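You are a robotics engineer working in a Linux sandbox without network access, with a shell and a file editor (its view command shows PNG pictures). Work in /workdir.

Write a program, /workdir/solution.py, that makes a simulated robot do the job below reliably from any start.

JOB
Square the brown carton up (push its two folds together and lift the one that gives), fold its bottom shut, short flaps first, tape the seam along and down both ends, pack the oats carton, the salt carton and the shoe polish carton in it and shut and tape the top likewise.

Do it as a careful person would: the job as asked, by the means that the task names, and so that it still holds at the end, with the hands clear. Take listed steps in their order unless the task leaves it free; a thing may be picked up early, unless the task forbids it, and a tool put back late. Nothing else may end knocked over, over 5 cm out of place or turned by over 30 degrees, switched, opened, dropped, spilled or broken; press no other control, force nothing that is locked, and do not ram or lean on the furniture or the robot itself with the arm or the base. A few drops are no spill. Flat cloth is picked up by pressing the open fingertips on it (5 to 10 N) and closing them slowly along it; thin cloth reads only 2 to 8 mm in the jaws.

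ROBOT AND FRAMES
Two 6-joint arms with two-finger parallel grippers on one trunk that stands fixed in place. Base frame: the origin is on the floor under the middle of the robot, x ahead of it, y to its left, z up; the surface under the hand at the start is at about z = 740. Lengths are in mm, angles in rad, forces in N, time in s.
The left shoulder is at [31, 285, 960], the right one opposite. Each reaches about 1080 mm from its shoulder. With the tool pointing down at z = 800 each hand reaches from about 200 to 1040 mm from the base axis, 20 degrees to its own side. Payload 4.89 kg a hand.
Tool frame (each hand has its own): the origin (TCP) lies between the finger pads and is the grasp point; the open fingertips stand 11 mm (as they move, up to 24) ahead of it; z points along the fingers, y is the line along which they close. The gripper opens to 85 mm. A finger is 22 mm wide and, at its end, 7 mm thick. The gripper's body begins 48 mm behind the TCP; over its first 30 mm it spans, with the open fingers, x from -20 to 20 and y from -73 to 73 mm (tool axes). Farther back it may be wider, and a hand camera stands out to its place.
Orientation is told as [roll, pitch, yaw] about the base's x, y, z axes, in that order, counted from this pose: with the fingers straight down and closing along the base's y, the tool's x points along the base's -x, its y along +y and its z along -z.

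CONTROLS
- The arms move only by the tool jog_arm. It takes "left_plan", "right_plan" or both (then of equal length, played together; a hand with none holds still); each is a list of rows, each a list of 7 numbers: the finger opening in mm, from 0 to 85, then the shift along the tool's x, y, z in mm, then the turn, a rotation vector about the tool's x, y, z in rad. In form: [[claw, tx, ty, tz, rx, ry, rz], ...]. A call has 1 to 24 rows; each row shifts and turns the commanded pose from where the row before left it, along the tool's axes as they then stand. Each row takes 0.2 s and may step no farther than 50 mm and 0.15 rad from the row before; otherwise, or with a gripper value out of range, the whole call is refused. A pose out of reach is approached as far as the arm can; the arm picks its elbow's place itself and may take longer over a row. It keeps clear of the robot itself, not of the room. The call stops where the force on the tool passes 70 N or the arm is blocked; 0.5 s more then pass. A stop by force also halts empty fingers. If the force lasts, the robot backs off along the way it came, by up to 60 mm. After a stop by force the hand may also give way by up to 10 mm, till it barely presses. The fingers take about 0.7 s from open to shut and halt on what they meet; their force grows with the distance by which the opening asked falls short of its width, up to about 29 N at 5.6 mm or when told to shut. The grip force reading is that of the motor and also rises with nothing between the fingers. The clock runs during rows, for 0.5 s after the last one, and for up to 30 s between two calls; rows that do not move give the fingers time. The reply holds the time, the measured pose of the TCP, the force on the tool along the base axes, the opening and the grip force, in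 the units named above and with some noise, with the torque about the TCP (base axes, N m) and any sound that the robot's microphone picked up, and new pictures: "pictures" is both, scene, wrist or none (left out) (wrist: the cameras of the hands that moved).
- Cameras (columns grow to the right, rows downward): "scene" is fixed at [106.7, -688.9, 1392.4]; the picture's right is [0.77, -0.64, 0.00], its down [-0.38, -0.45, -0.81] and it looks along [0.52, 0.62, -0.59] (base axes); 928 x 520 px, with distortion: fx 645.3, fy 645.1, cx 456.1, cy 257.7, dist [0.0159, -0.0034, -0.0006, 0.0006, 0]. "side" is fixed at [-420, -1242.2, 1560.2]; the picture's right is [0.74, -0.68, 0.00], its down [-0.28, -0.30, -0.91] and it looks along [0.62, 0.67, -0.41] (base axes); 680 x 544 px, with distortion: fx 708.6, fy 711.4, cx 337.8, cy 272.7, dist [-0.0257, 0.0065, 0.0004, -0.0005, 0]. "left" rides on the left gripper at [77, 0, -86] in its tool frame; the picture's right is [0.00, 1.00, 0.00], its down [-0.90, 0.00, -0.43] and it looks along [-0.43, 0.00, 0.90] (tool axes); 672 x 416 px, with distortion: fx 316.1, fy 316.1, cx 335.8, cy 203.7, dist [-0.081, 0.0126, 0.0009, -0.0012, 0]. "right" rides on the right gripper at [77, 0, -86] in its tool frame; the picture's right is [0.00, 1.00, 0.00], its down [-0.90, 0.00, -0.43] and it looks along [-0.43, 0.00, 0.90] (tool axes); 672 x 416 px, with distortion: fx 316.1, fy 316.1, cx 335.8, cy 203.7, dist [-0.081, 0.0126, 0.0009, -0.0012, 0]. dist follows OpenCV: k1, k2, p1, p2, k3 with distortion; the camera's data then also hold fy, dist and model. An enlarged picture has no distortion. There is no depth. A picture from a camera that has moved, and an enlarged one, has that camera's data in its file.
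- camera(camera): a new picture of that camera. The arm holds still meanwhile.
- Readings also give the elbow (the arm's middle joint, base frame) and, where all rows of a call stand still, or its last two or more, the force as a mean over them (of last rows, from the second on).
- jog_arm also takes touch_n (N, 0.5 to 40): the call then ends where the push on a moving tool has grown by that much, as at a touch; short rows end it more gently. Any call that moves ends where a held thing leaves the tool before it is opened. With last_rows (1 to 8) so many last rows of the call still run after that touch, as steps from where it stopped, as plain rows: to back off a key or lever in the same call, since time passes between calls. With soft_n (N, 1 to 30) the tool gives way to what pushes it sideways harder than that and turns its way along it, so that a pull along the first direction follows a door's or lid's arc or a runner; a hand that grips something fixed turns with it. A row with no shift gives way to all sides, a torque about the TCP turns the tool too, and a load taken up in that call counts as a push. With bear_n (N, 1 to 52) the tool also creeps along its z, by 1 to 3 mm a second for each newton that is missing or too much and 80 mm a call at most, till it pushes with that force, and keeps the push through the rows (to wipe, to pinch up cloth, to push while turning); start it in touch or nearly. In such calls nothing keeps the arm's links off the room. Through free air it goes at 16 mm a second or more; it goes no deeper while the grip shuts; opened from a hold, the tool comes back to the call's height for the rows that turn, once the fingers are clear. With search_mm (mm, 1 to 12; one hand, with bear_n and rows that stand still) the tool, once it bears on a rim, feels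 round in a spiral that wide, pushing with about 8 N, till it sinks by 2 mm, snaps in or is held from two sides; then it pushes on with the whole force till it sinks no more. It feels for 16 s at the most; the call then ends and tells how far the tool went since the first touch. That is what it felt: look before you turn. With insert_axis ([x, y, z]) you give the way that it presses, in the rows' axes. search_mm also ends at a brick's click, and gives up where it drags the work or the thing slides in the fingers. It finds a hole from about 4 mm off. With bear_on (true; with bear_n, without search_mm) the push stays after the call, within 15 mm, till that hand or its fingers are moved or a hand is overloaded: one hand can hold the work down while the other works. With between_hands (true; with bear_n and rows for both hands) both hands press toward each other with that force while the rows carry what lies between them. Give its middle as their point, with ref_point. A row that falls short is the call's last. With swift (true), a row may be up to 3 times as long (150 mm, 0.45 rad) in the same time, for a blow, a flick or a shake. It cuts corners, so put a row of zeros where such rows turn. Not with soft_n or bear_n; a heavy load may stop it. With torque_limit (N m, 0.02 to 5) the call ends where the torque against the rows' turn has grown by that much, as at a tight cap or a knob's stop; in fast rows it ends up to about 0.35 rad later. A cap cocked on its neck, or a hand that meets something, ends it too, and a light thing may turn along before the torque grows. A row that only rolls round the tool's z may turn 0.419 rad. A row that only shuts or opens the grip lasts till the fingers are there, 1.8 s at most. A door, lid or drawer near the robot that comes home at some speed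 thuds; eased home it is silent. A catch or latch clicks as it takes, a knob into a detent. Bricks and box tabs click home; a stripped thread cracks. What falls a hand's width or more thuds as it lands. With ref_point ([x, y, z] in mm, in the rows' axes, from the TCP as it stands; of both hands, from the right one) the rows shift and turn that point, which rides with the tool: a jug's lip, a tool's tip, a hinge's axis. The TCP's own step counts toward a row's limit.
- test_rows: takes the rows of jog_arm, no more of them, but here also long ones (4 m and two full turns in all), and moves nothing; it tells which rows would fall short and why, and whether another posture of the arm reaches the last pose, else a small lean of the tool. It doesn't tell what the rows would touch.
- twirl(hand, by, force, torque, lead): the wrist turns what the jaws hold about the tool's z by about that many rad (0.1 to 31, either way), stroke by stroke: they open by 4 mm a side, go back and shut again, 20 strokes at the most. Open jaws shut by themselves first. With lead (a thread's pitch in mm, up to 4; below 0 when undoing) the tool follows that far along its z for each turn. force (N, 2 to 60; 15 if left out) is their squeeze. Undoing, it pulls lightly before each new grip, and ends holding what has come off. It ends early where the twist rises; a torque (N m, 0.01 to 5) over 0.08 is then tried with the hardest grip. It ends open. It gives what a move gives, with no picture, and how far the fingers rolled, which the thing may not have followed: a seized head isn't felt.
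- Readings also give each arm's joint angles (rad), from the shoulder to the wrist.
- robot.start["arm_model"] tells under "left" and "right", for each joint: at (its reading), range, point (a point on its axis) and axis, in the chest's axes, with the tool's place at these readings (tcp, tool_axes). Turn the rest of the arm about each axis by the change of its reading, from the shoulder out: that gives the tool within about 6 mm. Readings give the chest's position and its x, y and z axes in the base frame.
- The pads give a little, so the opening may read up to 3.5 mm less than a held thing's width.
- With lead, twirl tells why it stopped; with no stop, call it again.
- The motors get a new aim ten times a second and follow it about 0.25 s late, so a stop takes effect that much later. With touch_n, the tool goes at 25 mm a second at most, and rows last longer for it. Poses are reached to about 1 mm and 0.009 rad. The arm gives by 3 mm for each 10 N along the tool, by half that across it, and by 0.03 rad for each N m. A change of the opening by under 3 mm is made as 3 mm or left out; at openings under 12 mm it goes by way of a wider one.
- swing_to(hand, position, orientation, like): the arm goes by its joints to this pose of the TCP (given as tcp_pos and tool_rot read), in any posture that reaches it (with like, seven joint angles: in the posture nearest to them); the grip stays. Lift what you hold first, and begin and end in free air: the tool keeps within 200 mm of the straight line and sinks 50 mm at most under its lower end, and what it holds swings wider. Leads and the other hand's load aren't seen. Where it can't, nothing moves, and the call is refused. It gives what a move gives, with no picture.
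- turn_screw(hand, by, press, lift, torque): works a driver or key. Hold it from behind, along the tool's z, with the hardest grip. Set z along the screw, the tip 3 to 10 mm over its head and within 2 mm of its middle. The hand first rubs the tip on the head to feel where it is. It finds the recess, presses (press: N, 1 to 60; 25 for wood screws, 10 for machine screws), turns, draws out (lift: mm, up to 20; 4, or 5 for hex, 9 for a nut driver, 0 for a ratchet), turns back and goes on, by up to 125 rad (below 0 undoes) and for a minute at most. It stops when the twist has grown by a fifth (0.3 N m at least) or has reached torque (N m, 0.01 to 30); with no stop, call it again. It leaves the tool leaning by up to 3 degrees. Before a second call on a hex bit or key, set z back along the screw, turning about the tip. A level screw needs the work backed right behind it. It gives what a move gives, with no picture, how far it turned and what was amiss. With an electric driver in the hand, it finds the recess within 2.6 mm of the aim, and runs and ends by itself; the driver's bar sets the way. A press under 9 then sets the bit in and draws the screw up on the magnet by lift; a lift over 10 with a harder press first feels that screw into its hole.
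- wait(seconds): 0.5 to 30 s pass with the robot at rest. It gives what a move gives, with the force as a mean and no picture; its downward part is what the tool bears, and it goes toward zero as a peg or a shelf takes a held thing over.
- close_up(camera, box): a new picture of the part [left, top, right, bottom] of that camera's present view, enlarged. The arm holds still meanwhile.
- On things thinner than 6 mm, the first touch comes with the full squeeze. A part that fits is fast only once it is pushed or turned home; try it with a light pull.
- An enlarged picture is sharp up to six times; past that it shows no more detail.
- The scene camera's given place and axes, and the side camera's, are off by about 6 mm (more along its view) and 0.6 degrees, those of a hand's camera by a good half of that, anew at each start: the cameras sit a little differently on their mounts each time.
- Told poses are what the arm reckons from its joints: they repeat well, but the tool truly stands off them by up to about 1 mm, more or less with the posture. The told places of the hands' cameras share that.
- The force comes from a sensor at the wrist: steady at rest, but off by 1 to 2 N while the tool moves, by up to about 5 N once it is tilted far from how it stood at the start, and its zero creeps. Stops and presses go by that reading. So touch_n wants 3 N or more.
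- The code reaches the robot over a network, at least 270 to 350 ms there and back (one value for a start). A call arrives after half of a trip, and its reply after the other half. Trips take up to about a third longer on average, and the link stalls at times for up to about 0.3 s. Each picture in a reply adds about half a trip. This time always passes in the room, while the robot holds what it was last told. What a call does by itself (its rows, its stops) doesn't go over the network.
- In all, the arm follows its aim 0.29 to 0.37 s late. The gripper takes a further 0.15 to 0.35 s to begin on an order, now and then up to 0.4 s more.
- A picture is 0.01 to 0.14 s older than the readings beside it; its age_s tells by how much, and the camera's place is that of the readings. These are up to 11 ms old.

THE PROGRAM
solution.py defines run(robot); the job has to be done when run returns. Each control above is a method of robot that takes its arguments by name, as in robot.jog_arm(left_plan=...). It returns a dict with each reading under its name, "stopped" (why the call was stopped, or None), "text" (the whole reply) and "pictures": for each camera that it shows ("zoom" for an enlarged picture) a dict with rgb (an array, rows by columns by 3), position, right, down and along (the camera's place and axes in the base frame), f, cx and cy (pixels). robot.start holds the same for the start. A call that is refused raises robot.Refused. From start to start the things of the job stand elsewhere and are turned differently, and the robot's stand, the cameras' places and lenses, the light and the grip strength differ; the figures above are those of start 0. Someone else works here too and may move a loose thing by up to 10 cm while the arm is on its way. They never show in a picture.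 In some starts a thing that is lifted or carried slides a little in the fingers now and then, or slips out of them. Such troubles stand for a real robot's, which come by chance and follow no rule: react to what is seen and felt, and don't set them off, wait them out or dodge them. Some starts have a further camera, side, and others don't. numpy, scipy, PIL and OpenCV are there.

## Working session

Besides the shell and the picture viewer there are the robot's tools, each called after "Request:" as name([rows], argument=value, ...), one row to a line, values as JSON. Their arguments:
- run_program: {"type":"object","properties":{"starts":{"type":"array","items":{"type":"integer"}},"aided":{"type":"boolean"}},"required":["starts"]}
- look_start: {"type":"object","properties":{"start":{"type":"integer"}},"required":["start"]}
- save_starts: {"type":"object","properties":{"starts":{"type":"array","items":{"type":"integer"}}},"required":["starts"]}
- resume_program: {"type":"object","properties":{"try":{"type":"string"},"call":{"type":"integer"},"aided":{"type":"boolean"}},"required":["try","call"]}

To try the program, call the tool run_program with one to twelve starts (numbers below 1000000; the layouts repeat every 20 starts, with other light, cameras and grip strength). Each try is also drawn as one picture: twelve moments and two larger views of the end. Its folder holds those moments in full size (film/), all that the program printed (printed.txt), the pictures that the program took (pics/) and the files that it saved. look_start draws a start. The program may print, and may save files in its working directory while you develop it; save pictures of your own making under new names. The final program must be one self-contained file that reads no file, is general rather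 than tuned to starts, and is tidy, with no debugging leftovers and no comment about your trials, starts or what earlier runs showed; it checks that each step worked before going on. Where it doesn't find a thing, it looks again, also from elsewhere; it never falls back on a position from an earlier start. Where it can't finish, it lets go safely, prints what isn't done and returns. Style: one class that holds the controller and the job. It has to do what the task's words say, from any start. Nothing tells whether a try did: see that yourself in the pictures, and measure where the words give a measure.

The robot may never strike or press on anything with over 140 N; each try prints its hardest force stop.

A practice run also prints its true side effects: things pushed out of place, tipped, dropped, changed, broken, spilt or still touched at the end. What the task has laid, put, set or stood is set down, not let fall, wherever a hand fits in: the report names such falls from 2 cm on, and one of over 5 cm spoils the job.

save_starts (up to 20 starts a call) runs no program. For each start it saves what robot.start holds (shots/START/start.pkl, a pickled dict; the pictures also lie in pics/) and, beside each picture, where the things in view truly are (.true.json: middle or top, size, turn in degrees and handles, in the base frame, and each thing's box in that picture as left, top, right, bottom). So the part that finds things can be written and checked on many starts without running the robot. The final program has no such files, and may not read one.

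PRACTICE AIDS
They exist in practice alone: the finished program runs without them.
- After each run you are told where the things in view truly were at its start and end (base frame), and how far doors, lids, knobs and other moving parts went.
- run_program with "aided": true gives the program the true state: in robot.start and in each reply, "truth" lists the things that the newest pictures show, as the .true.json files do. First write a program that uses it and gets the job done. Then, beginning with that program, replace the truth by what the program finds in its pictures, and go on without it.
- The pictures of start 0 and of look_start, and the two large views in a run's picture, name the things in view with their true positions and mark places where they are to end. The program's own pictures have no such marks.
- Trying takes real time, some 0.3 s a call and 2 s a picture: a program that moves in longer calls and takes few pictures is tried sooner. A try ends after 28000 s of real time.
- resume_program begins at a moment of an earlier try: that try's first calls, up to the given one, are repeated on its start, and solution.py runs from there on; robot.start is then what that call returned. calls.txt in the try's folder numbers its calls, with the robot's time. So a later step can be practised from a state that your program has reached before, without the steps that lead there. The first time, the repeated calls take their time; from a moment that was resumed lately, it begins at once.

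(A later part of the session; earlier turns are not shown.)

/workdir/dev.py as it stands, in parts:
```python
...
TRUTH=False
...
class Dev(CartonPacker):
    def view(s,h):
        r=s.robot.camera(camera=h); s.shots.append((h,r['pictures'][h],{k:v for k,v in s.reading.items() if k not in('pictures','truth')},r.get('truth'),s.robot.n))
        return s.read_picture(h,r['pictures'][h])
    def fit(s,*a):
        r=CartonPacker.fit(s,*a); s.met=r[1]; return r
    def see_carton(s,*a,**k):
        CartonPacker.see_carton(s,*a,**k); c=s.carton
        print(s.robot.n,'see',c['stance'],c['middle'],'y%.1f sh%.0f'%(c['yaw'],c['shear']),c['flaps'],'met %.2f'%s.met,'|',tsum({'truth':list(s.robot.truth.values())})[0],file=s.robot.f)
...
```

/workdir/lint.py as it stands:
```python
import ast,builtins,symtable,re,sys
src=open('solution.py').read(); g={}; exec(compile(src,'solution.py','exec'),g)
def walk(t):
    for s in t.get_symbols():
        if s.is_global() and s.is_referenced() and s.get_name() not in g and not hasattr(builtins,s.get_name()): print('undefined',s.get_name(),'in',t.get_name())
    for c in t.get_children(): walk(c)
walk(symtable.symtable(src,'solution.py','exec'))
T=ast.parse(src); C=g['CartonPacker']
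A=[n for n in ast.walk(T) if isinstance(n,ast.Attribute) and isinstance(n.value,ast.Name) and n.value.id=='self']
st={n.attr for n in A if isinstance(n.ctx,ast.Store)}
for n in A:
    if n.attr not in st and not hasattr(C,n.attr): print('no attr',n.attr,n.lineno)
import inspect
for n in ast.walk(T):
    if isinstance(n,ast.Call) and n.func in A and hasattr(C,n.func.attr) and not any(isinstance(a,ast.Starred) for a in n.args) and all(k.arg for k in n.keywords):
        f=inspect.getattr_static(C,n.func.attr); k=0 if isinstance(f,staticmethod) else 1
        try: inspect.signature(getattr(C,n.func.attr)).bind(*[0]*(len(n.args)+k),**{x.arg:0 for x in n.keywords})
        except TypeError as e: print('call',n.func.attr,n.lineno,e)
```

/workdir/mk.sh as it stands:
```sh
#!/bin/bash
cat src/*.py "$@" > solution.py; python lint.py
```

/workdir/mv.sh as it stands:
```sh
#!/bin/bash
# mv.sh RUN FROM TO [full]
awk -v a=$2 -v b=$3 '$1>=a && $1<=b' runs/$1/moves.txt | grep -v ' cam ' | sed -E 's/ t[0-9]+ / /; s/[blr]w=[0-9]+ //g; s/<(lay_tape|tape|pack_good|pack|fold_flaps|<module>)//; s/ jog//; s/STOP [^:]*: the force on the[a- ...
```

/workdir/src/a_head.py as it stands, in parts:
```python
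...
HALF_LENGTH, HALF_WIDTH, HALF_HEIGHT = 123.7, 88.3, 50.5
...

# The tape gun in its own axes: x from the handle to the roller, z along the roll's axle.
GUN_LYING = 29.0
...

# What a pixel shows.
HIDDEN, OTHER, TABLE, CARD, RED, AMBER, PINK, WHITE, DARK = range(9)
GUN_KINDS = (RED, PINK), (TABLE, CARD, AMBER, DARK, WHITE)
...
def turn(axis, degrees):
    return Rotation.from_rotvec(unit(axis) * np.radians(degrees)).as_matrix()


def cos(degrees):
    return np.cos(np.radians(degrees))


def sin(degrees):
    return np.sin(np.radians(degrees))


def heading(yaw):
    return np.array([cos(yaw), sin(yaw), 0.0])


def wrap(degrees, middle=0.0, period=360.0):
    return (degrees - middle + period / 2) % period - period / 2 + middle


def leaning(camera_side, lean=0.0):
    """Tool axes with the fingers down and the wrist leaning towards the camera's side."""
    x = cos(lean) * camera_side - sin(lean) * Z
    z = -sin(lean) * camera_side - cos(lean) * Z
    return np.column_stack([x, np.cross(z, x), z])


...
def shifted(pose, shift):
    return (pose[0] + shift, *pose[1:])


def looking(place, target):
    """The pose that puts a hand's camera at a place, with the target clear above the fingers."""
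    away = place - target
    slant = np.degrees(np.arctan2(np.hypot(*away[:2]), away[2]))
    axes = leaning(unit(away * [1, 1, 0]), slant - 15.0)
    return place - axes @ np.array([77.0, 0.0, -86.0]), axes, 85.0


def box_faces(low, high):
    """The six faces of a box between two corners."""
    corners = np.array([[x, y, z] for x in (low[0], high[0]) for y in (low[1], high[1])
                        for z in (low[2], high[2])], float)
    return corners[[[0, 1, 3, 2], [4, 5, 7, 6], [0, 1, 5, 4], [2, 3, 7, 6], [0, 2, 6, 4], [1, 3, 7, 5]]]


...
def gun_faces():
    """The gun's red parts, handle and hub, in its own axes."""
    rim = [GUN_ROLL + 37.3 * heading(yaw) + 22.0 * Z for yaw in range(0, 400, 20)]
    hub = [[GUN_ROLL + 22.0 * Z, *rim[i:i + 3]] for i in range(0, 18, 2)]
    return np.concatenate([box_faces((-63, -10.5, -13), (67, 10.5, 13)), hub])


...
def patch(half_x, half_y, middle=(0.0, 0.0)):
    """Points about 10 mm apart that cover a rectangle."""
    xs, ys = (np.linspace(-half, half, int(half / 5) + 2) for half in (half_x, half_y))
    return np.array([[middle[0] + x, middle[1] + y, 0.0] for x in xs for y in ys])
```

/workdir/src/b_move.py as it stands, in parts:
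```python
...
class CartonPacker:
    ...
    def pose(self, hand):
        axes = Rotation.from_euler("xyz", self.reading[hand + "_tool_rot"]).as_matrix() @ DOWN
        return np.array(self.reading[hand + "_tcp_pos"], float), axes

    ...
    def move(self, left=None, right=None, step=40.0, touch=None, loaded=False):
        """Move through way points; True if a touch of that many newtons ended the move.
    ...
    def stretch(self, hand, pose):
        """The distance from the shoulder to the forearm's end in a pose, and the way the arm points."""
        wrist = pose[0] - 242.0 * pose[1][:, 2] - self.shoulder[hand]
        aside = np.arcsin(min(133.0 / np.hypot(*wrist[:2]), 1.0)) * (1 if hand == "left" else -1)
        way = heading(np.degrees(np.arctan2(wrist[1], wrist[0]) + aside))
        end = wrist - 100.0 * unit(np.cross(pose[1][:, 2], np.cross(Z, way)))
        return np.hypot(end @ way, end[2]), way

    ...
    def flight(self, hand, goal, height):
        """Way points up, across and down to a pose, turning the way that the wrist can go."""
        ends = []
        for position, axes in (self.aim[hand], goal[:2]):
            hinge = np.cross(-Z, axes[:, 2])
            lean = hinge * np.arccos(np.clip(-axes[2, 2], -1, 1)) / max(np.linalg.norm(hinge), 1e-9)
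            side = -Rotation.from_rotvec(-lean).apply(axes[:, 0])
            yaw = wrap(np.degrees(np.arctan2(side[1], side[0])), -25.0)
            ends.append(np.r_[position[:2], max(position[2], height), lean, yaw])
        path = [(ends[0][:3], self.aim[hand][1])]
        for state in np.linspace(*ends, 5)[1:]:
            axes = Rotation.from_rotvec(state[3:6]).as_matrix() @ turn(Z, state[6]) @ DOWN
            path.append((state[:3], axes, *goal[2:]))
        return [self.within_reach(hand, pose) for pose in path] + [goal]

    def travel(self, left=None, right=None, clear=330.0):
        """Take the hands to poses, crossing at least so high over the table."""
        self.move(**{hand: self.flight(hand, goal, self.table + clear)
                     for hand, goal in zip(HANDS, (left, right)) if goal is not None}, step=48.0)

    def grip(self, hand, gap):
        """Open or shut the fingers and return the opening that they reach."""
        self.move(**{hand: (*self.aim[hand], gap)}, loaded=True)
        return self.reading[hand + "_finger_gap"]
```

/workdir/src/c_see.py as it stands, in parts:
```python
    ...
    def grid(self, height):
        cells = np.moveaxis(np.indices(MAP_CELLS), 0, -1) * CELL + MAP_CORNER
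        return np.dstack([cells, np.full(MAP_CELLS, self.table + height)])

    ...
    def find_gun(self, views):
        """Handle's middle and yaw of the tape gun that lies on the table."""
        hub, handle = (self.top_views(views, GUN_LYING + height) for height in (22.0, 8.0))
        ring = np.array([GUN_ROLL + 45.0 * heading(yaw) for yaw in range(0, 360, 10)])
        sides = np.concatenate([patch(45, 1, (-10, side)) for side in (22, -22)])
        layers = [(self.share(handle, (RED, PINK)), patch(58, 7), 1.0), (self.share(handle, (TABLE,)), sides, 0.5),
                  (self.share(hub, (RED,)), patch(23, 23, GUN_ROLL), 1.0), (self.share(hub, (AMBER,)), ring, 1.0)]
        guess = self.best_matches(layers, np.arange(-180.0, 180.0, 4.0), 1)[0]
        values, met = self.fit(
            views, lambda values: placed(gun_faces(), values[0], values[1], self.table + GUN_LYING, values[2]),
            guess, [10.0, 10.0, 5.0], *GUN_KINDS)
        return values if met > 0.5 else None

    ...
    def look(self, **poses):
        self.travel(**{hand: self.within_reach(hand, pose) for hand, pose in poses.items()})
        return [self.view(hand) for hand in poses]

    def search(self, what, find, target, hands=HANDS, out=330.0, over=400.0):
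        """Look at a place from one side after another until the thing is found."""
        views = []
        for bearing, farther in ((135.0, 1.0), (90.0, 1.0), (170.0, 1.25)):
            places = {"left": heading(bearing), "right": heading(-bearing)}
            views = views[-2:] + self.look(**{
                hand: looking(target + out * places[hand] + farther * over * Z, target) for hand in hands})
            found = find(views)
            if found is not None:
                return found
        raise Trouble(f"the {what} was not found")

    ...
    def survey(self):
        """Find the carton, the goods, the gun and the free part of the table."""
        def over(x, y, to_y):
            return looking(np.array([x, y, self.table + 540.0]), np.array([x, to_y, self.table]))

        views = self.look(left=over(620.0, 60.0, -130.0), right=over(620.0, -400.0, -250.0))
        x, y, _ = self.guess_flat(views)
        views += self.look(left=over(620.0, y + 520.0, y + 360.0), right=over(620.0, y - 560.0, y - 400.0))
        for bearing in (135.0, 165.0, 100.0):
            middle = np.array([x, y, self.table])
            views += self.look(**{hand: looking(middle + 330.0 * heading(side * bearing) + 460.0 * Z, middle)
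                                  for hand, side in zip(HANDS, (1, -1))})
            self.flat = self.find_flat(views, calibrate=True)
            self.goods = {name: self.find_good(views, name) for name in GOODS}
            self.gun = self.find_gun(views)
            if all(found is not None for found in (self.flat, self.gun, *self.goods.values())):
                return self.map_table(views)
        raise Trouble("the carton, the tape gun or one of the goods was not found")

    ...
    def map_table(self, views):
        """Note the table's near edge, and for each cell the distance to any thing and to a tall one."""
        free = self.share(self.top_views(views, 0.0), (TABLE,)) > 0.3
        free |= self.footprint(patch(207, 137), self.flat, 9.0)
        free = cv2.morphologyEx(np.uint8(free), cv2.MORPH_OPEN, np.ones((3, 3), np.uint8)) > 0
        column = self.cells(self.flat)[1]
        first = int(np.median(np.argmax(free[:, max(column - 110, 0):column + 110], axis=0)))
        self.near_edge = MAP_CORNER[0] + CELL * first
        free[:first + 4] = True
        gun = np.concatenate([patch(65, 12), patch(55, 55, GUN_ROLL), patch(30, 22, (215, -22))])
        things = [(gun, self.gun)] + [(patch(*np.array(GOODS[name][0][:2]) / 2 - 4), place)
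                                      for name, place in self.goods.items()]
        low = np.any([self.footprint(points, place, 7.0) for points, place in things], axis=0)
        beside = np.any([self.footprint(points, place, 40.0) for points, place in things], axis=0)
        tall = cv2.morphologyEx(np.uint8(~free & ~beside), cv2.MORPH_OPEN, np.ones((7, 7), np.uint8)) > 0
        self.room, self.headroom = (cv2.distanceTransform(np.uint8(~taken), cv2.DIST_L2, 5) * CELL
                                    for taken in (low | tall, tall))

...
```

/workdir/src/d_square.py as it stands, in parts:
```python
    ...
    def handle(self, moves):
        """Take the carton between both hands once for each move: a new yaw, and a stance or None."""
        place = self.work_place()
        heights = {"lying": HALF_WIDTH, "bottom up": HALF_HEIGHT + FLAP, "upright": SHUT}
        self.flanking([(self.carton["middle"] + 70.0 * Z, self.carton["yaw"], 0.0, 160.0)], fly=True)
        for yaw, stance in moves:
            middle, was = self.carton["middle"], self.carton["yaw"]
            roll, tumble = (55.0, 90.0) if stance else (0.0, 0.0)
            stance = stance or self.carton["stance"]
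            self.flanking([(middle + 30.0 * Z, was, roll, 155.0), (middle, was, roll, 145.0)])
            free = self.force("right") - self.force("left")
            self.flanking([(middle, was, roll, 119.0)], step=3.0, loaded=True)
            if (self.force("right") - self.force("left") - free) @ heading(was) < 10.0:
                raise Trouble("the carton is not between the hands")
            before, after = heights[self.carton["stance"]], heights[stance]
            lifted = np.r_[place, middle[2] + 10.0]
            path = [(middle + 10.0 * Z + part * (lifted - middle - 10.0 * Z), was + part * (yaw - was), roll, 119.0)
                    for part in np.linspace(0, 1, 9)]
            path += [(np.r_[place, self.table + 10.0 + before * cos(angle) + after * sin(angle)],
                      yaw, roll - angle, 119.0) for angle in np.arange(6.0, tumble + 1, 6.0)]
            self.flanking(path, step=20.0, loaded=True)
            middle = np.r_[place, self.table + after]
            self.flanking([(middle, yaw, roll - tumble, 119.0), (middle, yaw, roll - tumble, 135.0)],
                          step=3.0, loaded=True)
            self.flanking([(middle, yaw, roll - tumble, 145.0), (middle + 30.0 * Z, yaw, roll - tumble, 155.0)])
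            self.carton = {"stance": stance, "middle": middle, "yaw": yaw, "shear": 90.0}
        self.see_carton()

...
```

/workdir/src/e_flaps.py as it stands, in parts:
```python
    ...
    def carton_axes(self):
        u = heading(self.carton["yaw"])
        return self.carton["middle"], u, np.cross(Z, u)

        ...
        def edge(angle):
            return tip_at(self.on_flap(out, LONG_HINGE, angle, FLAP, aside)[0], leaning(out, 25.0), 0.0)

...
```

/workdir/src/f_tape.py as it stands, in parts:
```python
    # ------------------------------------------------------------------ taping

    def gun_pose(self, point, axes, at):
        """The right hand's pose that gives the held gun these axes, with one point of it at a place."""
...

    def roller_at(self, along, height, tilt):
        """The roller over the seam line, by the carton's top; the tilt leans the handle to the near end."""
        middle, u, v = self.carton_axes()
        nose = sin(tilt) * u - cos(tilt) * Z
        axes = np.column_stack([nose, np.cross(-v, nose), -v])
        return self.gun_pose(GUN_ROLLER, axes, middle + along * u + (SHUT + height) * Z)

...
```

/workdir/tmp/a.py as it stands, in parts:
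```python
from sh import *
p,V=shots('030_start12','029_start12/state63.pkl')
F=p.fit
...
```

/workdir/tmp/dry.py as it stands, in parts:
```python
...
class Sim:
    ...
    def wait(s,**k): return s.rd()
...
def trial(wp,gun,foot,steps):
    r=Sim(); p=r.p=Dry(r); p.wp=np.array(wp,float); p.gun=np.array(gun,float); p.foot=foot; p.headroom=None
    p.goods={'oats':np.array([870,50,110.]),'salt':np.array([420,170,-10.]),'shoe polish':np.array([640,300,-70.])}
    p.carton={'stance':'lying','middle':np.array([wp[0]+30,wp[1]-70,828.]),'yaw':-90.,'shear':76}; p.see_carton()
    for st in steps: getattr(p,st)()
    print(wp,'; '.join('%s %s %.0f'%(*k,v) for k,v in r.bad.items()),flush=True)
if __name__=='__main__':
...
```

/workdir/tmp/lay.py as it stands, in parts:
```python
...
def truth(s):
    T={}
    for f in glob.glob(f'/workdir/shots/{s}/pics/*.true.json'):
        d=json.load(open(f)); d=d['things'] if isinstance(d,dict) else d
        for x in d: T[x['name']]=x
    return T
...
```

View /workdir/tmp/m.png

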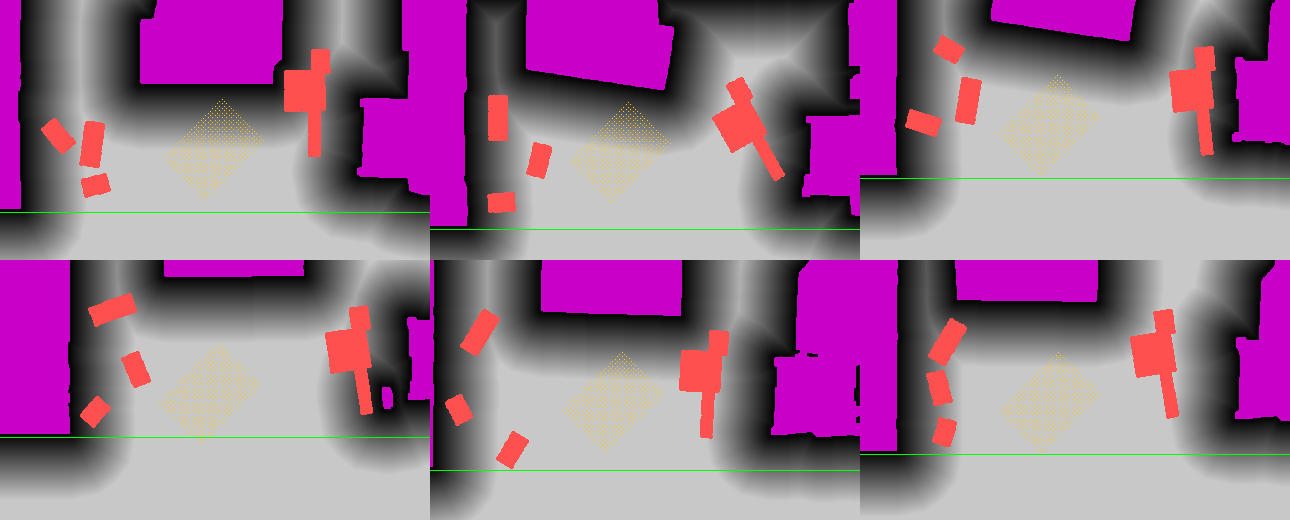

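```bash
cd /workdir && mkdir -p bak && cp -r src bak/src_042 && git mv 2>/dev/null; mv src/g_pack.py src/h_pack.py && python - <<'P'
s=open('src/f_tape.py').read()
rest=s[s.index('    def roller_at'):]
gun='''    # ------------------------------------------------------------------ the tape gun

    def gun_pose(self, point, axes, at):
        """The right hand's pose that gives the held gun these axes, with one point of it at a place."""
        origin, held = self.gun_in_hand
        tool = axes @ held.T
        return at - tool @ (origin + held @ point), tool

    def gun_over(self, place, pitch, clear):
        """The held gun over a place (x, y, yaw), nose down by a pitch and so clear of the table."""
        axes = turn(Z, place[2]) @ turn(Y, pitch)
        return self.gun_pose(np.zeros(3), axes, np.r_[place[:2], self.table + clear - (GUN_HULL @ axes[2]).min()])

    def gun_is_firm(self):
        """Measure how the gun sits in the hand, and tell whether it has kept its place in the fingers."""
        position, tool = self.pose("right")

        def holding(values):
            axes = GUN_HELD @ turn(Y, values[3]) @ turn(Z, values[4])
            return GUN_HELD @ values[:3] - axes @ GUN_GRIP, axes

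        def model(values):
            origin, axes = holding(values)
            return position + (origin + gun_faces() @ axes.T) @ tool.T

        values, met = self.fit([self.view("right")], model, np.zeros(5), [8.0, 1.0, 5.0, 8.0, 2.0],
                               *GUN_KINDS, (30, 18, 10, 5, 3))
        if met > 0.4:
            self.gun_in_hand = holding(values)
        return met > 0.4 and np.all(abs(values) < [20.0, 4.0, 7.0, 7.0, 3.0])

    def see_gun(self):
        self.gun = self.search("tape gun", self.find_gun, np.r_[self.gun[:2], self.table + GUN_LYING],
                               ("right",), out=200.0, over=340.0)

    def take_gun(self):
        """Grip the gun by its handle, from behind, so that it does not droop."""
        self.gun_in_hand = -GUN_HELD @ GUN_GRIP, GUN_HELD
        self.travel(right=(*self.gun_over(self.gun, 0.0, 90.0), 60.0))
        seen = self.find_gun([self.view("right")])
        if seen is None or np.linalg.norm(seen[:2] - self.gun[:2]) > 12.0:
            return False
        self.move(right=self.gun_over(self.gun, 0.0, 35.0))
        if not self.move(right=self.gun_over(self.gun, 0.0, 0.0), step=4.0, touch=6.0):
            if 17.0 < self.grip("right", 0.0) < 27.0:
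                self.held["right"] = "tape gun"
                return True
        self.let_go("right", 60.0)
        return False

    def turning_place(self):
        """The freest spot of the table by the carton's far end."""
        middle, u, _ = self.carton_axes()
        spots = self.grid(0.0)[..., :2]
        room = np.min([self.headroom, self.from_carton(spots), spots[..., 0] - self.near_edge], axis=0)
        away = np.linalg.norm(spots - (middle + 300.0 * u)[:2], axis=2)
        return spots.reshape(-1, 2)[np.argmax(np.minimum(room, 170.0) - 0.3 * away)]

    def gun_way(self, place):
        """Way points from a place on the table to the carton's far end, with the gun's nose kept low."""
        start = np.r_[self.turning_place(), wrap(place[2], GUN_YAW)]
        end = np.r_[start[:2], wrap(self.carton["yaw"] - 90.0, GUN_YAW)]
        stations = ([(place, pitch) for pitch in (0.0, 15.0, 30.0, 45.0)]
                    + [(spot, 45.0) for spot in np.linspace(start, end, 15)]
                    + [(end, pitch) for pitch in (60.0, 75.0, 90.0)])
        return [self.gun_over(spot, pitch, 18.0) for spot, pitch in stations]

    def put_gun_back(self):
        self.move(right=self.gun_way(self.gun_home)[::-1], step=30.0)
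        self.move(right=self.gun_over(self.gun_home, 0.0, -6.0), step=1.5, touch=4.0)
        self.let_go("right", 60.0)
        self.gun = self.gun_home

    def lay_gun_straight(self, flipped):
        """Let the gun hang by its handle's end, and lay it down in its place with the roll on top."""
        def arc(place, side, angles):
            along = heading(place[2])
            nose = np.r_[place[:2], self.table] + GUN_NOSE * along
            length = GUN_NOSE - GUN_TAIL
            return [(nose - length * sin(angle) * along + (length * cos(angle) + (GUN_LYING + 2) * sin(angle)) * Z,
                     leaning(side * along)) for angle in angles]

        tail = GUN_TAIL * heading(self.gun[2])[:2] + self.gun[:2]
        side = max((1, -1), key=lambda side: self.from_carton(tail + side * 70.0 * heading(self.gun[2])[:2]))
        lifting = arc(self.gun, side, range(90, 9, -10))
        self.travel(right=(*shifted(lifting[0], 60.0 * Z), 50.0))
        if self.move(right=lifting[0], step=4.0, touch=6.0) or not 17.0 < self.grip("right", 0.0) < 29.0:
            return self.let_go("right", 50.0)
        self.held["right"] = "tape gun"
        self.move(right=lifting, step=15.0, loaded=True)
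        laying = arc(self.gun_home, -side if flipped else side, range(10, 91, 10))
        self.travel(right=shifted(laying[0], 25.0 * Z), clear=self.aim["right"][0][2] - self.table + 25.0)
        position, axes = self.aim["right"]
        hinge = np.cross(heading(self.gun_home[2]), Z)
        self.move(right=[(position, turn(hinge, 45.0) @ axes)]
                  + [(point, turn(hinge, lean) @ axes) for (point, _), lean in zip(laying, np.linspace(45, 0, 9))],
                  step=15.0, loaded=True)
        self.let_go("right", 50.0)
        self.gun = self.gun_home

'''
open('src/f_gun.py','w').write(gun)
open('src/g_tape.py','w').write('    # ------------------------------------------------------------------ taping\n\n'+rest)
import os; os.remove('src/f_tape.py')
s=open('src/a_head.py').read()
old=s[s.index('# The tape gun in its own'):s.index('# What a pixel')]
new='''# The tape gun in its own axes: from its middle, x towards the roller and z along the roll's axle.
GUN_LYING, GUN_NOSE, GUN_TAIL, GUN_YAW = 29.0, 133.0, -145.0, 155.0
GUN_HANDLE = np.array([-108.0, 0.0, 0.0])
GUN_GRIP = np.array([-72.0, 0.0, 2.0])
GUN_ROLL = np.array([17.0, 27.0, 0.0])
GUN_ROLLER = np.array([121.0, -33.0, 0.0])
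GUN_HULL = np.array([[x, 0.0, -GUN_LYING] for x in (-173.0, GUN_NOSE)])
GUN_HELD = np.array([[1.0, 0.0, 1.0], [0.0, -2 ** 0.5, 0.0], [1.0, 0.0, -1.0]]) / 2 ** 0.5

'''
s=s.replace(old,new).replace("box_faces((-63, -10.5, -13), (67, 10.5, 13))","box_faces((-65, -10.5, -13), (65, 10.5, 13)) + GUN_HANDLE")
open('src/a_head.py','w').write(s)
s=open('src/c_see.py').read()
s=s.replace("patch(45, 1, (-10, side))","patch(45, 1, (-120, side))").replace("patch(58, 7), 1.0)","patch(58, 7, GUN_HANDLE), 1.0)")
s=s.replace("[patch(65, 12), patch(55, 55, GUN_ROLL), patch(30, 22, (215, -22))]","[patch(65, 12, GUN_HANDLE), patch(55, 55, GUN_ROLL), patch(30, 22, (105, -22))]")
s=s.replace('"""Handle\'s middle and yaw of the tape gun','"""Middle and yaw of the tape gun')
s+='''
    def from_carton(self, spots):
        """How far spots (x, y) of the table are from the carton that stands on it."""
        local = (spots - self.carton["middle"][:2]) @ turn(Z, self.carton["yaw"])[:2, :2]
        return np.linalg.norm(np.maximum(abs(local) - [HALF_LENGTH, HALF_WIDTH], 0.0), axis=-1)
'''
open('src/c_see.py','w').write(s)
s=open('src/b_move.py').read()
s=s.rstrip('\n')+'''

    def let_go(self, hand, gap, rise=90.0):
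        self.held[hand] = None
        self.grip(hand, gap)
        self.move(**{hand: shifted(self.aim[hand], rise * Z)}, step=15.0)

'''
open('src/b_move.py','w').write(s)
P
cat > t.py <<'P'
RESUME='/workdir/runs/042_start%s/state63.pkl'; TRUTH=True
def true_gun(p):
    p.view('right'); t=p.robot.truth['red tape gun']; h=np.array(t['handles'][0]); c=np.array(t['centre'])
    fl=t['tilt']>90; d=c-h; yaw=np.degrees(np.arctan2(d[1],d[0]))+(10.3 if fl else -10.3)*(abs(t['tilt']-90)>45)
    p.gun=np.r_[h[:2]+114*heading(yaw)[:2],yaw]; return t,fl
def drops(p):
    p.gun=np.r_[p.gun[:2]+110*heading(p.gun[2])[:2],p.gun[2]]; p.gun_home=p.gun
    for k in (4,12,19,22,23):
        p.see_gun()
        if not p.take_gun(): print('not taken'); continue
        w=p.gun_way(p.gun)+[p.roller_at(166,-52,-35)]
        try:
            p.move(right=w[:k],step=30.); print('firm',p.gun_is_firm(),end=' ')
        except Slipped: print('real slip')
        p.held['right']=None; p.grip('right',60); p.robot.wait(seconds=1); p.let_go('right',60)
        m=np.r_[p.turning_place(),740]
        p.look(right=looking(m+200*heading(-135)+420*Z,m)); p.look(right=looking(m+200*heading(-45)+420*Z,m))
        t,fl=true_gun(p); print(k,p.robot.n,t['centre'],t['yaw'],t['tilt'],end=' -> ')
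        if abs(t['tilt']-90)<60: print('edge'); return
        p.lay_gun_straight(fl); t,fl=true_gun(p); print(p.robot.n,p.gun-p.gun_home,t['tilt'])
        p.see_carton((80,80,45,45),(8,)*4)
STEPS=[drops]
P
sed -i "s/state63.pkl'/state63.pkl'%108/" t.py; ./mk.sh dev.py t.py
```

```text
undefined x in top
no attr gun_home 936
no attr gun_home 963
no attr gun_home 955
no attr fetch_gun 1049
no attr swing_gun 1050
no attr gun_home 934
no attr gun_home 958
no attr find_held_gun 1051
no attr gun_home 933
```

```bash
cd /workdir && sed -i 's/^GUN_HULL = .*/GUN_HULL = np.array([[-173.0, 0.0, -GUN_LYING], [GUN_NOSE, 0.0, -GUN_LYING]])/' src/a_head.py && ./mk.sh dev.py t.py | grep -v "no attr"
```

```text
(no output)
```

Request:
resume_program(try="042_start108", call=63, aided=true)

```text
start 108: the program ran to its end; ended at 243 s after 26 calls; force stops 0; side effects: none; picture: runs/043_start108/film.png
truly, at the start (base frame, mm): brown carton middle [578.0, -122.0, 742.0], turned -102.0 degrees; oats carton middle [595.0, 112.0, 760.0], turned 172.0 degrees; brown carton inside top [535.0, -112.0, 828.0], turned -102.0 degrees; salt carton middle [618.0, 214.0, 758.0], turned -138.0 degrees; shoe polish carton middle [472.0, 100.0, 755.0], turned -74.0 degrees; brown carton back wall middle [544.0, -288.0, 752.0], turned to 178.0 degrees (shut 90.0, open 0.0); brown carton back bottom flap middle [452.0, -269.0, 752.0], turned to 0.0 degrees (shut 90.0, open 0.0); brown carton right wall middle [537.0, -322.0, 745.0], turned to 2.0 degrees (shut 90.0, open 0.0); brown carton right bottom flap middle [448.0, -304.0, 745.0], turned to -0.0 degrees (shut 90.0, open 0.0); brown carton back top flap middle [636.0, -307.0, 752.0], turned to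 0.0 degrees (shut 90.0, open 0.0); brown carton front bottom flap middle [486.0, -102.0, 742.0], turned to 0.0 degrees (shut 90.0, open 0.0); brown carton left wall middle [585.0, -87.0, 749.0], turned to 2.0 degrees (shut 90.0, open 0.0); brown carton left bottom flap middle [497.0, -69.0, 749.0], turned to 0.0 degrees (shut 90.0, open 0.0); brown carton right top flap middle [625.0, -341.0, 745.0], turned to -0.0 degrees (shut 90.0, open 0.0); brown carton front top flap middle [670.0, -141.0, 742.0], turned to 0.0 degrees (shut 90.0, open 0.0); brown carton left top flap middle [673.0, -105.0, 749.0], turned to 0.0 degrees (shut 90.0, open 0.0)
truly, at the end (base frame, mm): brown carton middle [478.0, -263.0, 876.0], turned -56.0 degrees; oats carton middle [595.0, 112.0, 760.0], turned 172.0 degrees; brown carton inside top [550.0, -214.0, 921.0], turned -56.0 degrees; salt carton middle [618.0, 214.0, 758.0], turned -138.0 degrees; shoe polish carton middle [472.0, 100.0, 755.0], turned -74.0 degrees; red tape gun middle [680.0, -459.0, 789.0], turned -64.0 degrees; brown carton front bottom flap middle [502.0, -247.0, 959.0], turned to 42.0 degrees (shut 90.0, open 0.0); brown carton left bottom flap middle [505.0, -149.0, 926.0], turned to 86.6 degrees (shut 90.0, open 0.0); brown carton back bottom flap middle [597.0, -181.0, 959.0], turned to 42.2 degrees (shut 90.0, open 0.0); brown carton right wall middle [619.0, -315.0, 876.0], turned to 89.9 degrees (shut 90.0, open 0.0); brown carton left wall middle [481.0, -114.0, 876.0], turned to 89.9 degrees (shut 90.0, open 0.0); brown carton right bottom flap middle [594.0, -279.0, 926.0], turned to 86.6 degrees (shut 90.0, open 0.0); top basket middle [615.0, -770.0, 767.0], turned -2.0 degrees; brown carton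 right top flap middle [618.0, -314.0, 787.0], turned to 1.6 degrees (shut 90.0, open 0.0); leaflet middle [871.0, -243.0, 873.0], turned -90.0 degrees; brown carton back wall middle [621.0, -165.0, 876.0], turned to 90.1 degrees (shut 90.0, open 0.0)
truly, parts that move: brown carton back wall turns from 90 (shut) to 0 (open) degrees: 178 at the start, 50.9 to 178 on the way, 90.1 at the end; brown carton back bottom flap turns from 90 (shut) to 0 (open) degrees: 0 at the start, 0 to 87.7 on the way, 42.2 at the end; brown carton right wall turns from 90 (shut) to 0 (open) degrees: 2 at the start, 2 to 129.1 on the way, 89.9 at the end; brown carton right bottom flap turns from 90 (shut) to 0 (open) degrees: -0 at the start, -0 to 96.6 on the way, 86.6 at the end; brown carton back top flap turns from 90 (shut) to 0 (open) degrees: 0 at the start, -0.2 to 1.3 on the way, 0.2 at the end; brown carton front bottom flap turns from 90 (shut) to 0 (open) degrees: 0 at the start, -0.5 to 87.7 on the way, 42 at the end; brown carton left wall turns from 90 (shut) to 0 (open) degrees: 2 at the start, 2 to 129.1 on the way, 89.9 at the end; brown carton left bottom flap turns from 90 (shut) to 0 (open) degrees: 0 at the start, 0 to 96.6 on the way, 86.6 at the end
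firm True 4 83 [648.0, -593.0, 769.0] 9.0 0 -> FAILED 89 a held thing left the fingers ['drops', 'lay_gun_straight', 'travel', 'move']
```

```bash
cd /workdir && ./mv.sh 043_start108 64 100
```

```text
64 travel<look | r[665 -626 1046] F[0.1 0.6 0.9] g85/0 c[579.5 -252.5 876. ] y-45.0 @oats[595 112 760 172 0] @salt[618 214 758 -138 0] @shoe[472 100 755 -74 0] @red [719 
66 travel<take_gun | r[667 -566 1071] F[1.2 0.1 0.1] g60/0 c[579.5 -252.5 876. ] y-45.0 
67 travel<take_gun | r[668 -553 862] F[0.9 -0.2 0.4] g60/0 c[579.5 -252. 876. ] y-45.0 
69 take_gun<drops | r[668 -553 806] F[1. 0.5 0.6] g60/0 y-45.0 
70 take_gun<drops | r[668 -553 771] F[1.2 0.2 0.5] g60/0 y-45.0 
71 grip<take_gun | r[668 -553 771] F[0.7 -0.1 0.3] g22/29 y-45.0 
72 drops | r[690 -551 926] F[-0.1 0.5 -4.4] g22/29 c[579.5 -252. 876. ] y-45.0 @red [723 -533 886 1 47]
74 grip<drops | r[690 -551 925] F[0.1 -0.3 0.1] g61/0 c[579.5 -252. 876. ] y-45.0 @red [648 -593 769 9 0]
75 wai drops mean l[-0.2 -0.3 -0.2] r[-0.1 -0.2 -0.1] 
76 grip<let_go | r[690 -551 925] F[0. -0.1 0.2] g61/0 c[579.5 -252. 876. ] y-45.0 
77 let_go<drops | r[689 -552 1015] F[-0.1 0.4 -0.1] g61/0 c[579.5 -252.5 876. ] y-45.0 
78 travel<look | r[785 -672 1085] F[0.1 0.8 0.4] g85/0 c[579.5 -252.5 876. ] y-45.0 
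79 travel<look | r[812 -704 1090] F[0.3 0.4 0.4] g85/0 c[579.5 -252.5 876. ] y-45.0 
81 travel<look | r[805 -625 1089] F[0.1 0.2 0.6] g85/0 c[579.5 -252.5 876. ] y-45.0 
84 travel<lay_gun_straight | r[528 -630 832] F[0.6 0.2 0. ] g50/0 c[579.5 -252.5 876. ] y-45.0 
85 lay_gun_straight<drops | r[528 -628 770] F[0.1 -0.1 0.4] g50/0 c[579.5 -252.5 876. ] y-45.0 
86 grip<lay_gun_straight | r[527 -628 770] F[0.2 -0.6 2. ] g22/29 c[579.5 -252.5 876. ] y-45.0 
87 lay_gun_straight<drops | r[656 -609 990] F[-1. -0.2 -1.2] g22/29 c[579.5 -252.5 876. ] y-45.0 @red [735 -579 880 8 59]
88 lay_gun_straight<drops | r[755 -594 1018] F[-0.2 -0.1 -2.4] g22/29 c[579.5 -252.5 876. ] y-45.0 @red [809 -568 891 8 74]
89 travel<lay_gun_straight | r[790 -573 1043] F[0.4 0.1 0.1] g0/23 STOP row 4 (right hand): the held thing left the too c[550. -214.5 876. ] y-56.0 @red [680 -459 789 -64
```

View /workdir/runs/043_start108/film.png

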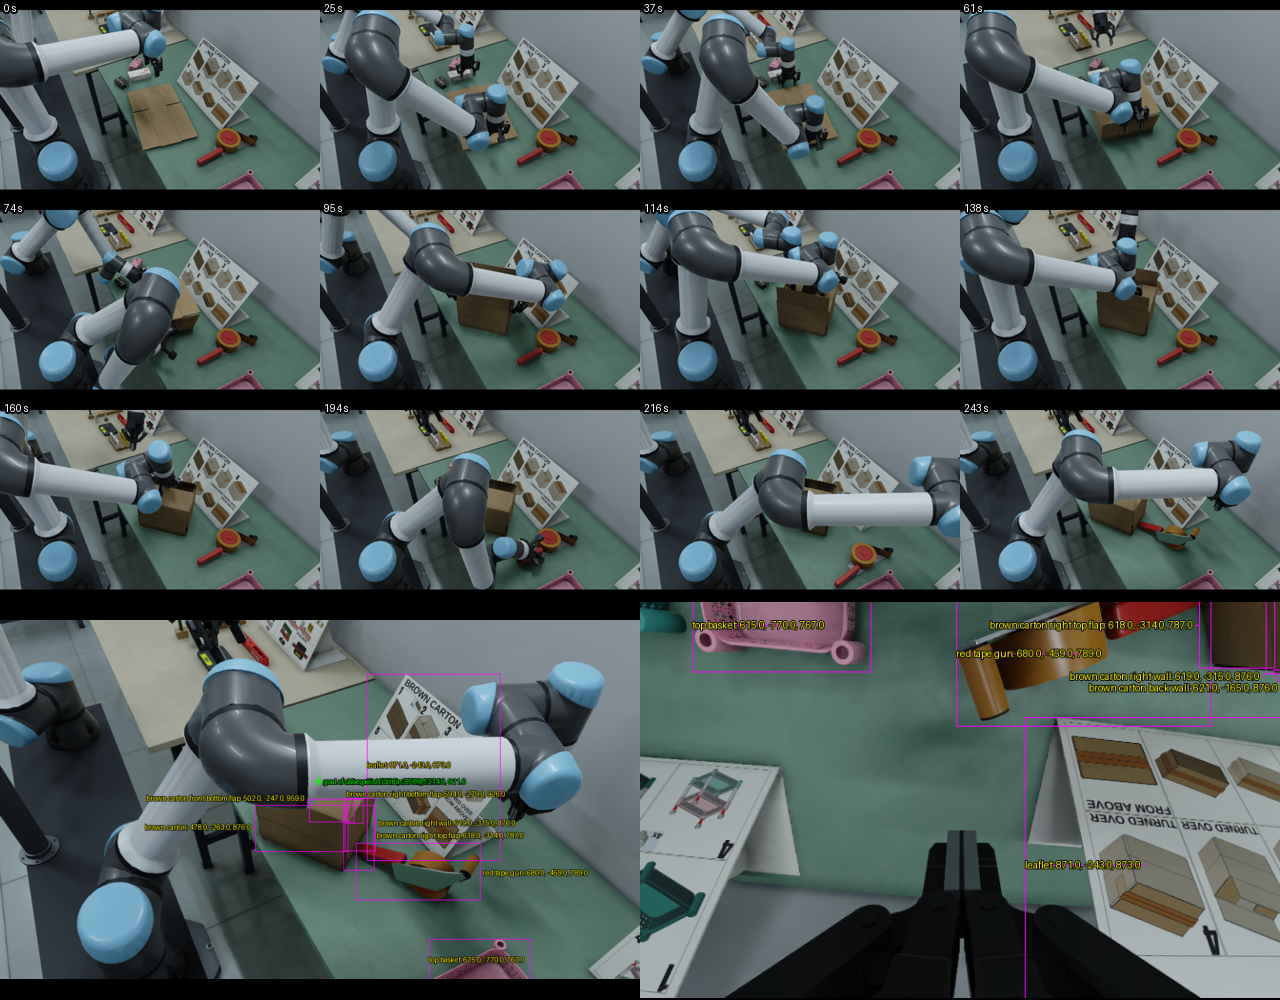

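```bash
cd /workdir && python - <<'P'
s=open('src/f_gun.py').read()
a=s.index('    def lay_gun_straight')
s=s[:a]+'''    def lay_gun_straight(self, rest):
        """Let a fallen gun hang by its handle's end, and lay it down in its place with the roll on top."""
        def swung(place, angle):
            tail = GUN_NOSE - (GUN_NOSE - GUN_TAIL) * sin(angle)
            height = (GUN_NOSE - GUN_TAIL + 18.0) * cos(angle) + GUN_LYING * sin(angle) ** 4
            return np.r_[place[:2], self.table + height] + tail * heading(place[2])

        along, home = heading(self.gun[2]), heading(self.gun_home[2])
        lying = turn(Z, self.gun[2]) @ GUN_RESTS[rest][0]
        top = turn(np.cross(Z, along), 90.0) @ lying[:, 2]
        side = along * np.sign(top @ along + 0.5)
        tail = np.r_[self.gun[:2], self.table + GUN_RESTS[rest][1]] + GUN_TAIL * lying[:, 0]
        tail[2] = max(tail[2], self.table + GUN_LYING)
        self.travel(right=(tail + 60.0 * Z, leaning(side), 55.0))
        if self.move(right=(tail, leaning(side)), step=4.0, touch=6.0) or not 17.0 < self.grip("right", 0.0) < 30.0:
            return self.let_go("right", 55.0)
        self.held["right"] = "tape gun"
        self.move(right=[(swung(self.gun, angle), leaning(side)) for angle in (80, 65, 50, 35, 20, 10)],
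                  step=20.0, loaded=True)
        axes = turn(Z, self.gun_home[2] - np.degrees(np.arctan2(top[1], top[0]))) @ leaning(side)
        self.travel(right=(swung(self.gun_home, 30.0) + 45.0 * Z, axes), clear=0.0)
        self.move(right=[(swung(self.gun_home, angle) + rise * Z, turn(np.cross(home, Z), lean) @ axes)
                         for lean, angle, rise in ((30, 35, 55), (45, 45, 40), (60, 60, 10), (76, 78, 0))],
                  step=20.0, loaded=True)
        self.held["right"] = None
        self.grip("right", 55.0)
        self.move(right=shifted(self.aim["right"], 120.0 * Z), step=20.0)
        self.gun = self.gun_home

'''
s=s.replace('''        stations = ([(place, pitch) for pitch in (0.0, 15.0, 30.0, 45.0)]
                    + [(spot, 45.0) for spot in np.linspace(start, end, 15)]
                    + [(end, pitch) for pitch in (60.0, 75.0, 90.0)])''','''        stations = ([(place, 0.0), (place, 8.0), (start, 8.0)]
                    + [(spot, 20.0) for spot in np.linspace(start, end, 15)]
                    + [(end, pitch) for pitch in (35.0, 50.0, 70.0, 90.0)])''')
open('src/f_gun.py','w').write(s)
s=open('src/a_head.py').read()
s=s.replace("29.0, 133.0, -145.0, 155.0","29.0, 133.0, -132.0, 155.0")
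s=s.replace('''
# What a pixel shows.''','''
# The ways that the gun can rest, as its axes and its middle's height: roll up, roll down and on either edge.
GUN_RESTS = [(Rotation.from_euler("xy", angles, degrees=True).as_matrix(), height) for angles, height in (
    ((0, 0), GUN_LYING), ((180, 0), GUN_LYING), ((-90, -21), 72.0), ((90, -7), 31.0))]

# What a pixel shows.''')
open('src/a_head.py','w').write(s)
P
cat > t.py <<'P'
RESUME='/workdir/runs/042_start108/state63.pkl'; TRUTH=True
def true_gun(p):
    p.view('right'); t=p.robot.truth['red tape gun']; h=np.array(t['handles'][0]); c=np.array(t['centre'])
    k=0 if t['tilt']<35 else 1 if t['tilt']>145 else 2 if h[2]>766 else 3
    d=c-h; yaw=np.degrees(np.arctan2(d[1],d[0]))+(-10.3,10.3,0,0)[k]
    p.gun=np.r_[h[:2]+114*GUN_RESTS[k][0][0,0]*heading(yaw)[:2],yaw]; return t,k
def drops(p):
    p.gun=np.r_[p.gun[:2]+110*heading(p.gun[2])[:2],p.gun[2]]; p.gun_home=p.gun
    for k in KS:
        p.see_gun()
        if not p.take_gun(): print('not taken'); continue
        w=p.gun_way(p.gun)+[p.roller_at(166,-52,-35)]
        try:
            p.move(right=w[:k],step=30.); print('firm',p.gun_is_firm(),end=' ')
        except Slipped: print('real slip')
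        p.held['right']=None; p.grip('right',85); p.robot.wait(seconds=1); p.let_go('right',85)
        for _ in range(3):
            m=np.r_[p.turning_place(),740]
            p.look(right=looking(m+200*heading(-135)+420*Z,m)); p.view('right'); p.look(right=looking(m+200*heading(-45)+420*Z,m))
            t,r=true_gun(p); print(k,p.robot.n,t['centre'],t['yaw'],t['tilt'],t['handles'][0],r,end=' -> ')
            p.see_carton((80,80,45,45),(8,)*4,('left',))
            try: p.lay_gun_straight(r); break
            except Slipped: print('slip'); p.let_go('right',85)
        t,r=true_gun(p); print(p.robot.n,p.gun-p.gun_home,t['tilt'])
KS=(12,20,22,23,22)
STEPS=[drops]
P
./mk.sh dev.py t.py | grep -v "no attr"; cd tmp; cat > t2.py <<'P'
from dry import *
class D2(Dry):
    def turning_place(s): return s.carton['middle'][:2]+[20,-300]
for wp,gun,foot in(((530,-200),(640,-570,28),740),((610,-180),(690,-680,-5),830),((630,-265),(790,-680,22),890)):
    r=Sim(); p=r.p=D2(r); p.gun=p.gun_home=np.array(gun,float); p.foot=foot; p.open=False
    p.carton={'stance':'bottom up','middle':np.r_[wp,876.],'yaw':-45.,'shear':90}
    p.see_gun(); p.take_gun(); p.move(right=p.gun_way(p.gun)+[p.roller_at(166,-52,-35)]); p.put_gun_back()
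    print(wp,'; '.join('%s %s %.0f'%(*k,v) for k,v in r.bad.items()),flush=True)
    for rest in range(4):
      for yaw in (-120,-30,60,150):
        r.bad={}; p.gun=np.r_[p.turning_place(),yaw]; p.see_gun(); p.lay_gun_straight(rest); p.see_gun()
        if r.bad: print('  ',rest,yaw,'; '.join('%s %s %.0f'%(*k,v) for k,v in r.bad.items()),flush=True)
P
python t2.py 2>&1 | cut -c1-200 | head -60
```

```text
undefined angles in top
undefined height in top
(530, -200) 
   0 -30 lay_gun_straight r q7 -1; grip r q7 2
   1 150 lay_gun_straight r q7 -1; grip r q7 -1
   2 -120 lay_gun_straight r q7 -34; grip r q7 -34; see_gun r q7 -34
   2 -30 lay_gun_straight r q7 -34; grip r q7 -34; see_gun r q7 -34
   2 60 lay_gun_straight r q7 -34; grip r q7 -34; see_gun r q7 -34
   2 150 lay_gun_straight r q7 -34; grip r q7 -34; see_gun r q7 -34
   3 -30 lay_gun_straight r q7 -1; grip r q7 2
(610, -180) 
   0 -30 lay_gun_straight r q7 4
   1 150 lay_gun_straight r q7 3; grip r q7 3
   2 -30 lay_gun_straight r q7 4
   3 -30 lay_gun_straight r q7 4
(630, -265) 
   0 -120 lay_gun_straight r low w12 42; lay_gun_straight r low w2 32; grip r low w12 42; grip r low w2 32
   0 -30 lay_gun_straight r q7 -2; grip r q7 -1; lay_gun_straight r low w12 42; lay_gun_straight r low w2 32; grip r low w12 42; grip r low w2 32
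   0 60 lay_gun_straight r low w12 42; lay_gun_straight r low w2 32; grip r low w12 42; grip r low w2 32
   0 150 lay_gun_straight r low w12 42; lay_gun_straight r low w2 32; grip r low w12 42; grip r low w2 32
   1 -120 lay_gun_straight r low w12 42; lay_gun_straight r low w2 32; grip r low w12 42; grip r low w2 32
   1 -30 lay_gun_straight r low w12 42; lay_gun_straight r low w2 32; grip r low w12 42; grip r low w2 32
   1 60 lay_gun_straight r low w12 42; lay_gun_straight r low w2 32; grip r low w12 42; grip r low w2 32
   1 150 lay_gun_straight r q7 -2; grip r q7 -2; lay_gun_straight r low w12 42; lay_gun_straight r low w2 32; grip r low w12 42; grip r low w2 32
   2 -120 lay_gun_straight r low w12 42; lay_gun_straight r low w2 32; grip r low w12 42; grip r low w2 32
   2 -30 lay_gun_straight r q7 -2; grip r q7 -1; lay_gun_straight r low w12 42; lay_gun_straight r low w2 32; grip r low w12 42; grip r low w2 32
   2 60 lay_gun_straight r low w12 42; lay_gun_straight r low w2 32; grip r low w12 42; grip r low w2 32
   2 150 lay_gun_straight r low w12 42; lay_gun_straight r low w2 32; grip r low w12 42; grip r low w2 32
   3 -120 lay_gun_straight r low w12 42; lay_gun_straight r low w2 32; grip r low w12 42; grip r low w2 32
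   3 -30 lay_gun_straight r q7 -2; grip r q7 -1; lay_gun_straight r low w12 42; lay_gun_straight r low w2 32; grip r low w12 42; grip r low w2 32
   3 60 lay_gun_straight r low w12 42; lay_gun_straight r low w2 32; grip r low w12 42; grip r low w2 32
   3 150 lay_gun_straight r low w12 42; lay_gun_straight r low w2 32; grip r low w12 42; grip r low w2 32
```

```bash
cd /workdir && python - <<'P'
s=open('src/f_gun.py').read()
a=s.index('    def lay_gun_straight')
s=s[:a]+'''    def lay_gun_straight(self, rest):
        """Let a fallen gun hang by its handle's end, and lay it down in its place with the roll on top."""
        def over(place, back, height):
            return np.r_[place[:2], self.table + height] - back * heading(place[2])

        along, home = heading(self.gun[2]), heading(self.gun_home[2])
        lying = turn(Z, self.gun[2]) @ GUN_RESTS[rest][0]
        top = turn(np.cross(Z, along), 90.0) @ lying[:, 2]
        axes = leaning(top if abs(top @ along) > 0.5 else np.cross(Z, top))
        tail = over(self.gun, -GUN_TAIL * lying[:, 0] @ along, GUN_LYING)
        self.travel(right=(tail + 60.0 * Z, axes, 55.0))
        if self.move(right=(tail, axes), step=4.0, touch=6.0) or not 17.0 < self.grip("right", 0.0) < 30.0:
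            return self.let_go("right", 55.0)
        self.held["right"] = "tape gun"
        self.move(right=[(over(self.gun, 100.0, 150.0), axes), (over(self.gun, 0.0, 292.0), axes)], step=20.0)
        axes = turn(Z, self.gun_home[2] - bearing(top)) @ axes
        self.travel(right=(over(self.gun_home, 0.0, 292.0), axes), clear=0.0)
        self.move(right=[(over(self.gun_home, back, height), turn(np.cross(home, Z), lean) @ axes)
                         for lean, back, height in ((45, 0, 285), (45, 54, 235), (60, 96, 162), (70, 116, 120))],
                  step=20.0, loaded=True)
        self.let_go("right", 55.0)
        self.gun = self.gun_home

'''
open('src/f_gun.py','w').write(s)
s=open('src/a_head.py').read()
s=s.replace('''def wrap(''','''def bearing(vector):
    return np.degrees(np.arctan2(vector[1], vector[0]))


def wrap(''')
open('src/a_head.py','w').write(s)
s=open('src/b_move.py').read()
s=s.replace("way = heading(np.degrees(np.arctan2(wrist[1], wrist[0]) + aside))","way = heading(bearing(wrist) + np.degrees(aside))")
s=s.replace("yaw = wrap(np.degrees(np.arctan2(side[1], side[0])), -25.0)","yaw = wrap(bearing(side), bearing(self.stretch(hand, (position, axes))[1]))")
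open('src/b_move.py','w').write(s)
s=open('src/c_see.py').read()
s=s.replace("for bearing, farther in","for side, farther in").replace('{"left": heading(bearing), "right": heading(-bearing)}','{"left": heading(side), "right": heading(-side)}')
s=s.replace("for bearing in (135.0, 165.0, 100.0)","for angle in (135.0, 165.0, 100.0)").replace("heading(side * bearing)","heading(side * angle)")
open('src/c_see.py','w').write(s)
s=open('lint.py').read()
s=s.replace("if s.is_global() and","if t.get_name()!='top' and s.is_global() and")
open('lint.py','w').write(s)
P
./mk.sh dev.py t.py | grep -v "no attr"; cd tmp; python t2.py 2>&1 | cut -c1-120 | head -30
```

```text
(530, -200) 
   0 -30 lay_gun_straight r q7 0; grip r q7 2
   1 150 lay_gun_straight r q7 -1; grip r q7 -1
   2 150 lay_gun_straight r q7 -1; grip r q7 -1
   3 -30 lay_gun_straight r q7 0; grip r q7 2
(610, -180) 
   0 -30 lay_gun_straight r q7 5
   1 150 lay_gun_straight r q7 3; grip r q7 3
   2 150 lay_gun_straight r q7 4; grip r q7 4
   3 -30 lay_gun_straight r q7 5
(630, -265) 
   0 -30 lay_gun_straight r q7 -2; grip r q7 -1
   1 150 lay_gun_straight r q7 -2; grip r q7 -2
   2 150 lay_gun_straight r q7 -2; grip r q7 -2
   3 -30 lay_gun_straight r q7 -2; grip r q7 -1
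```

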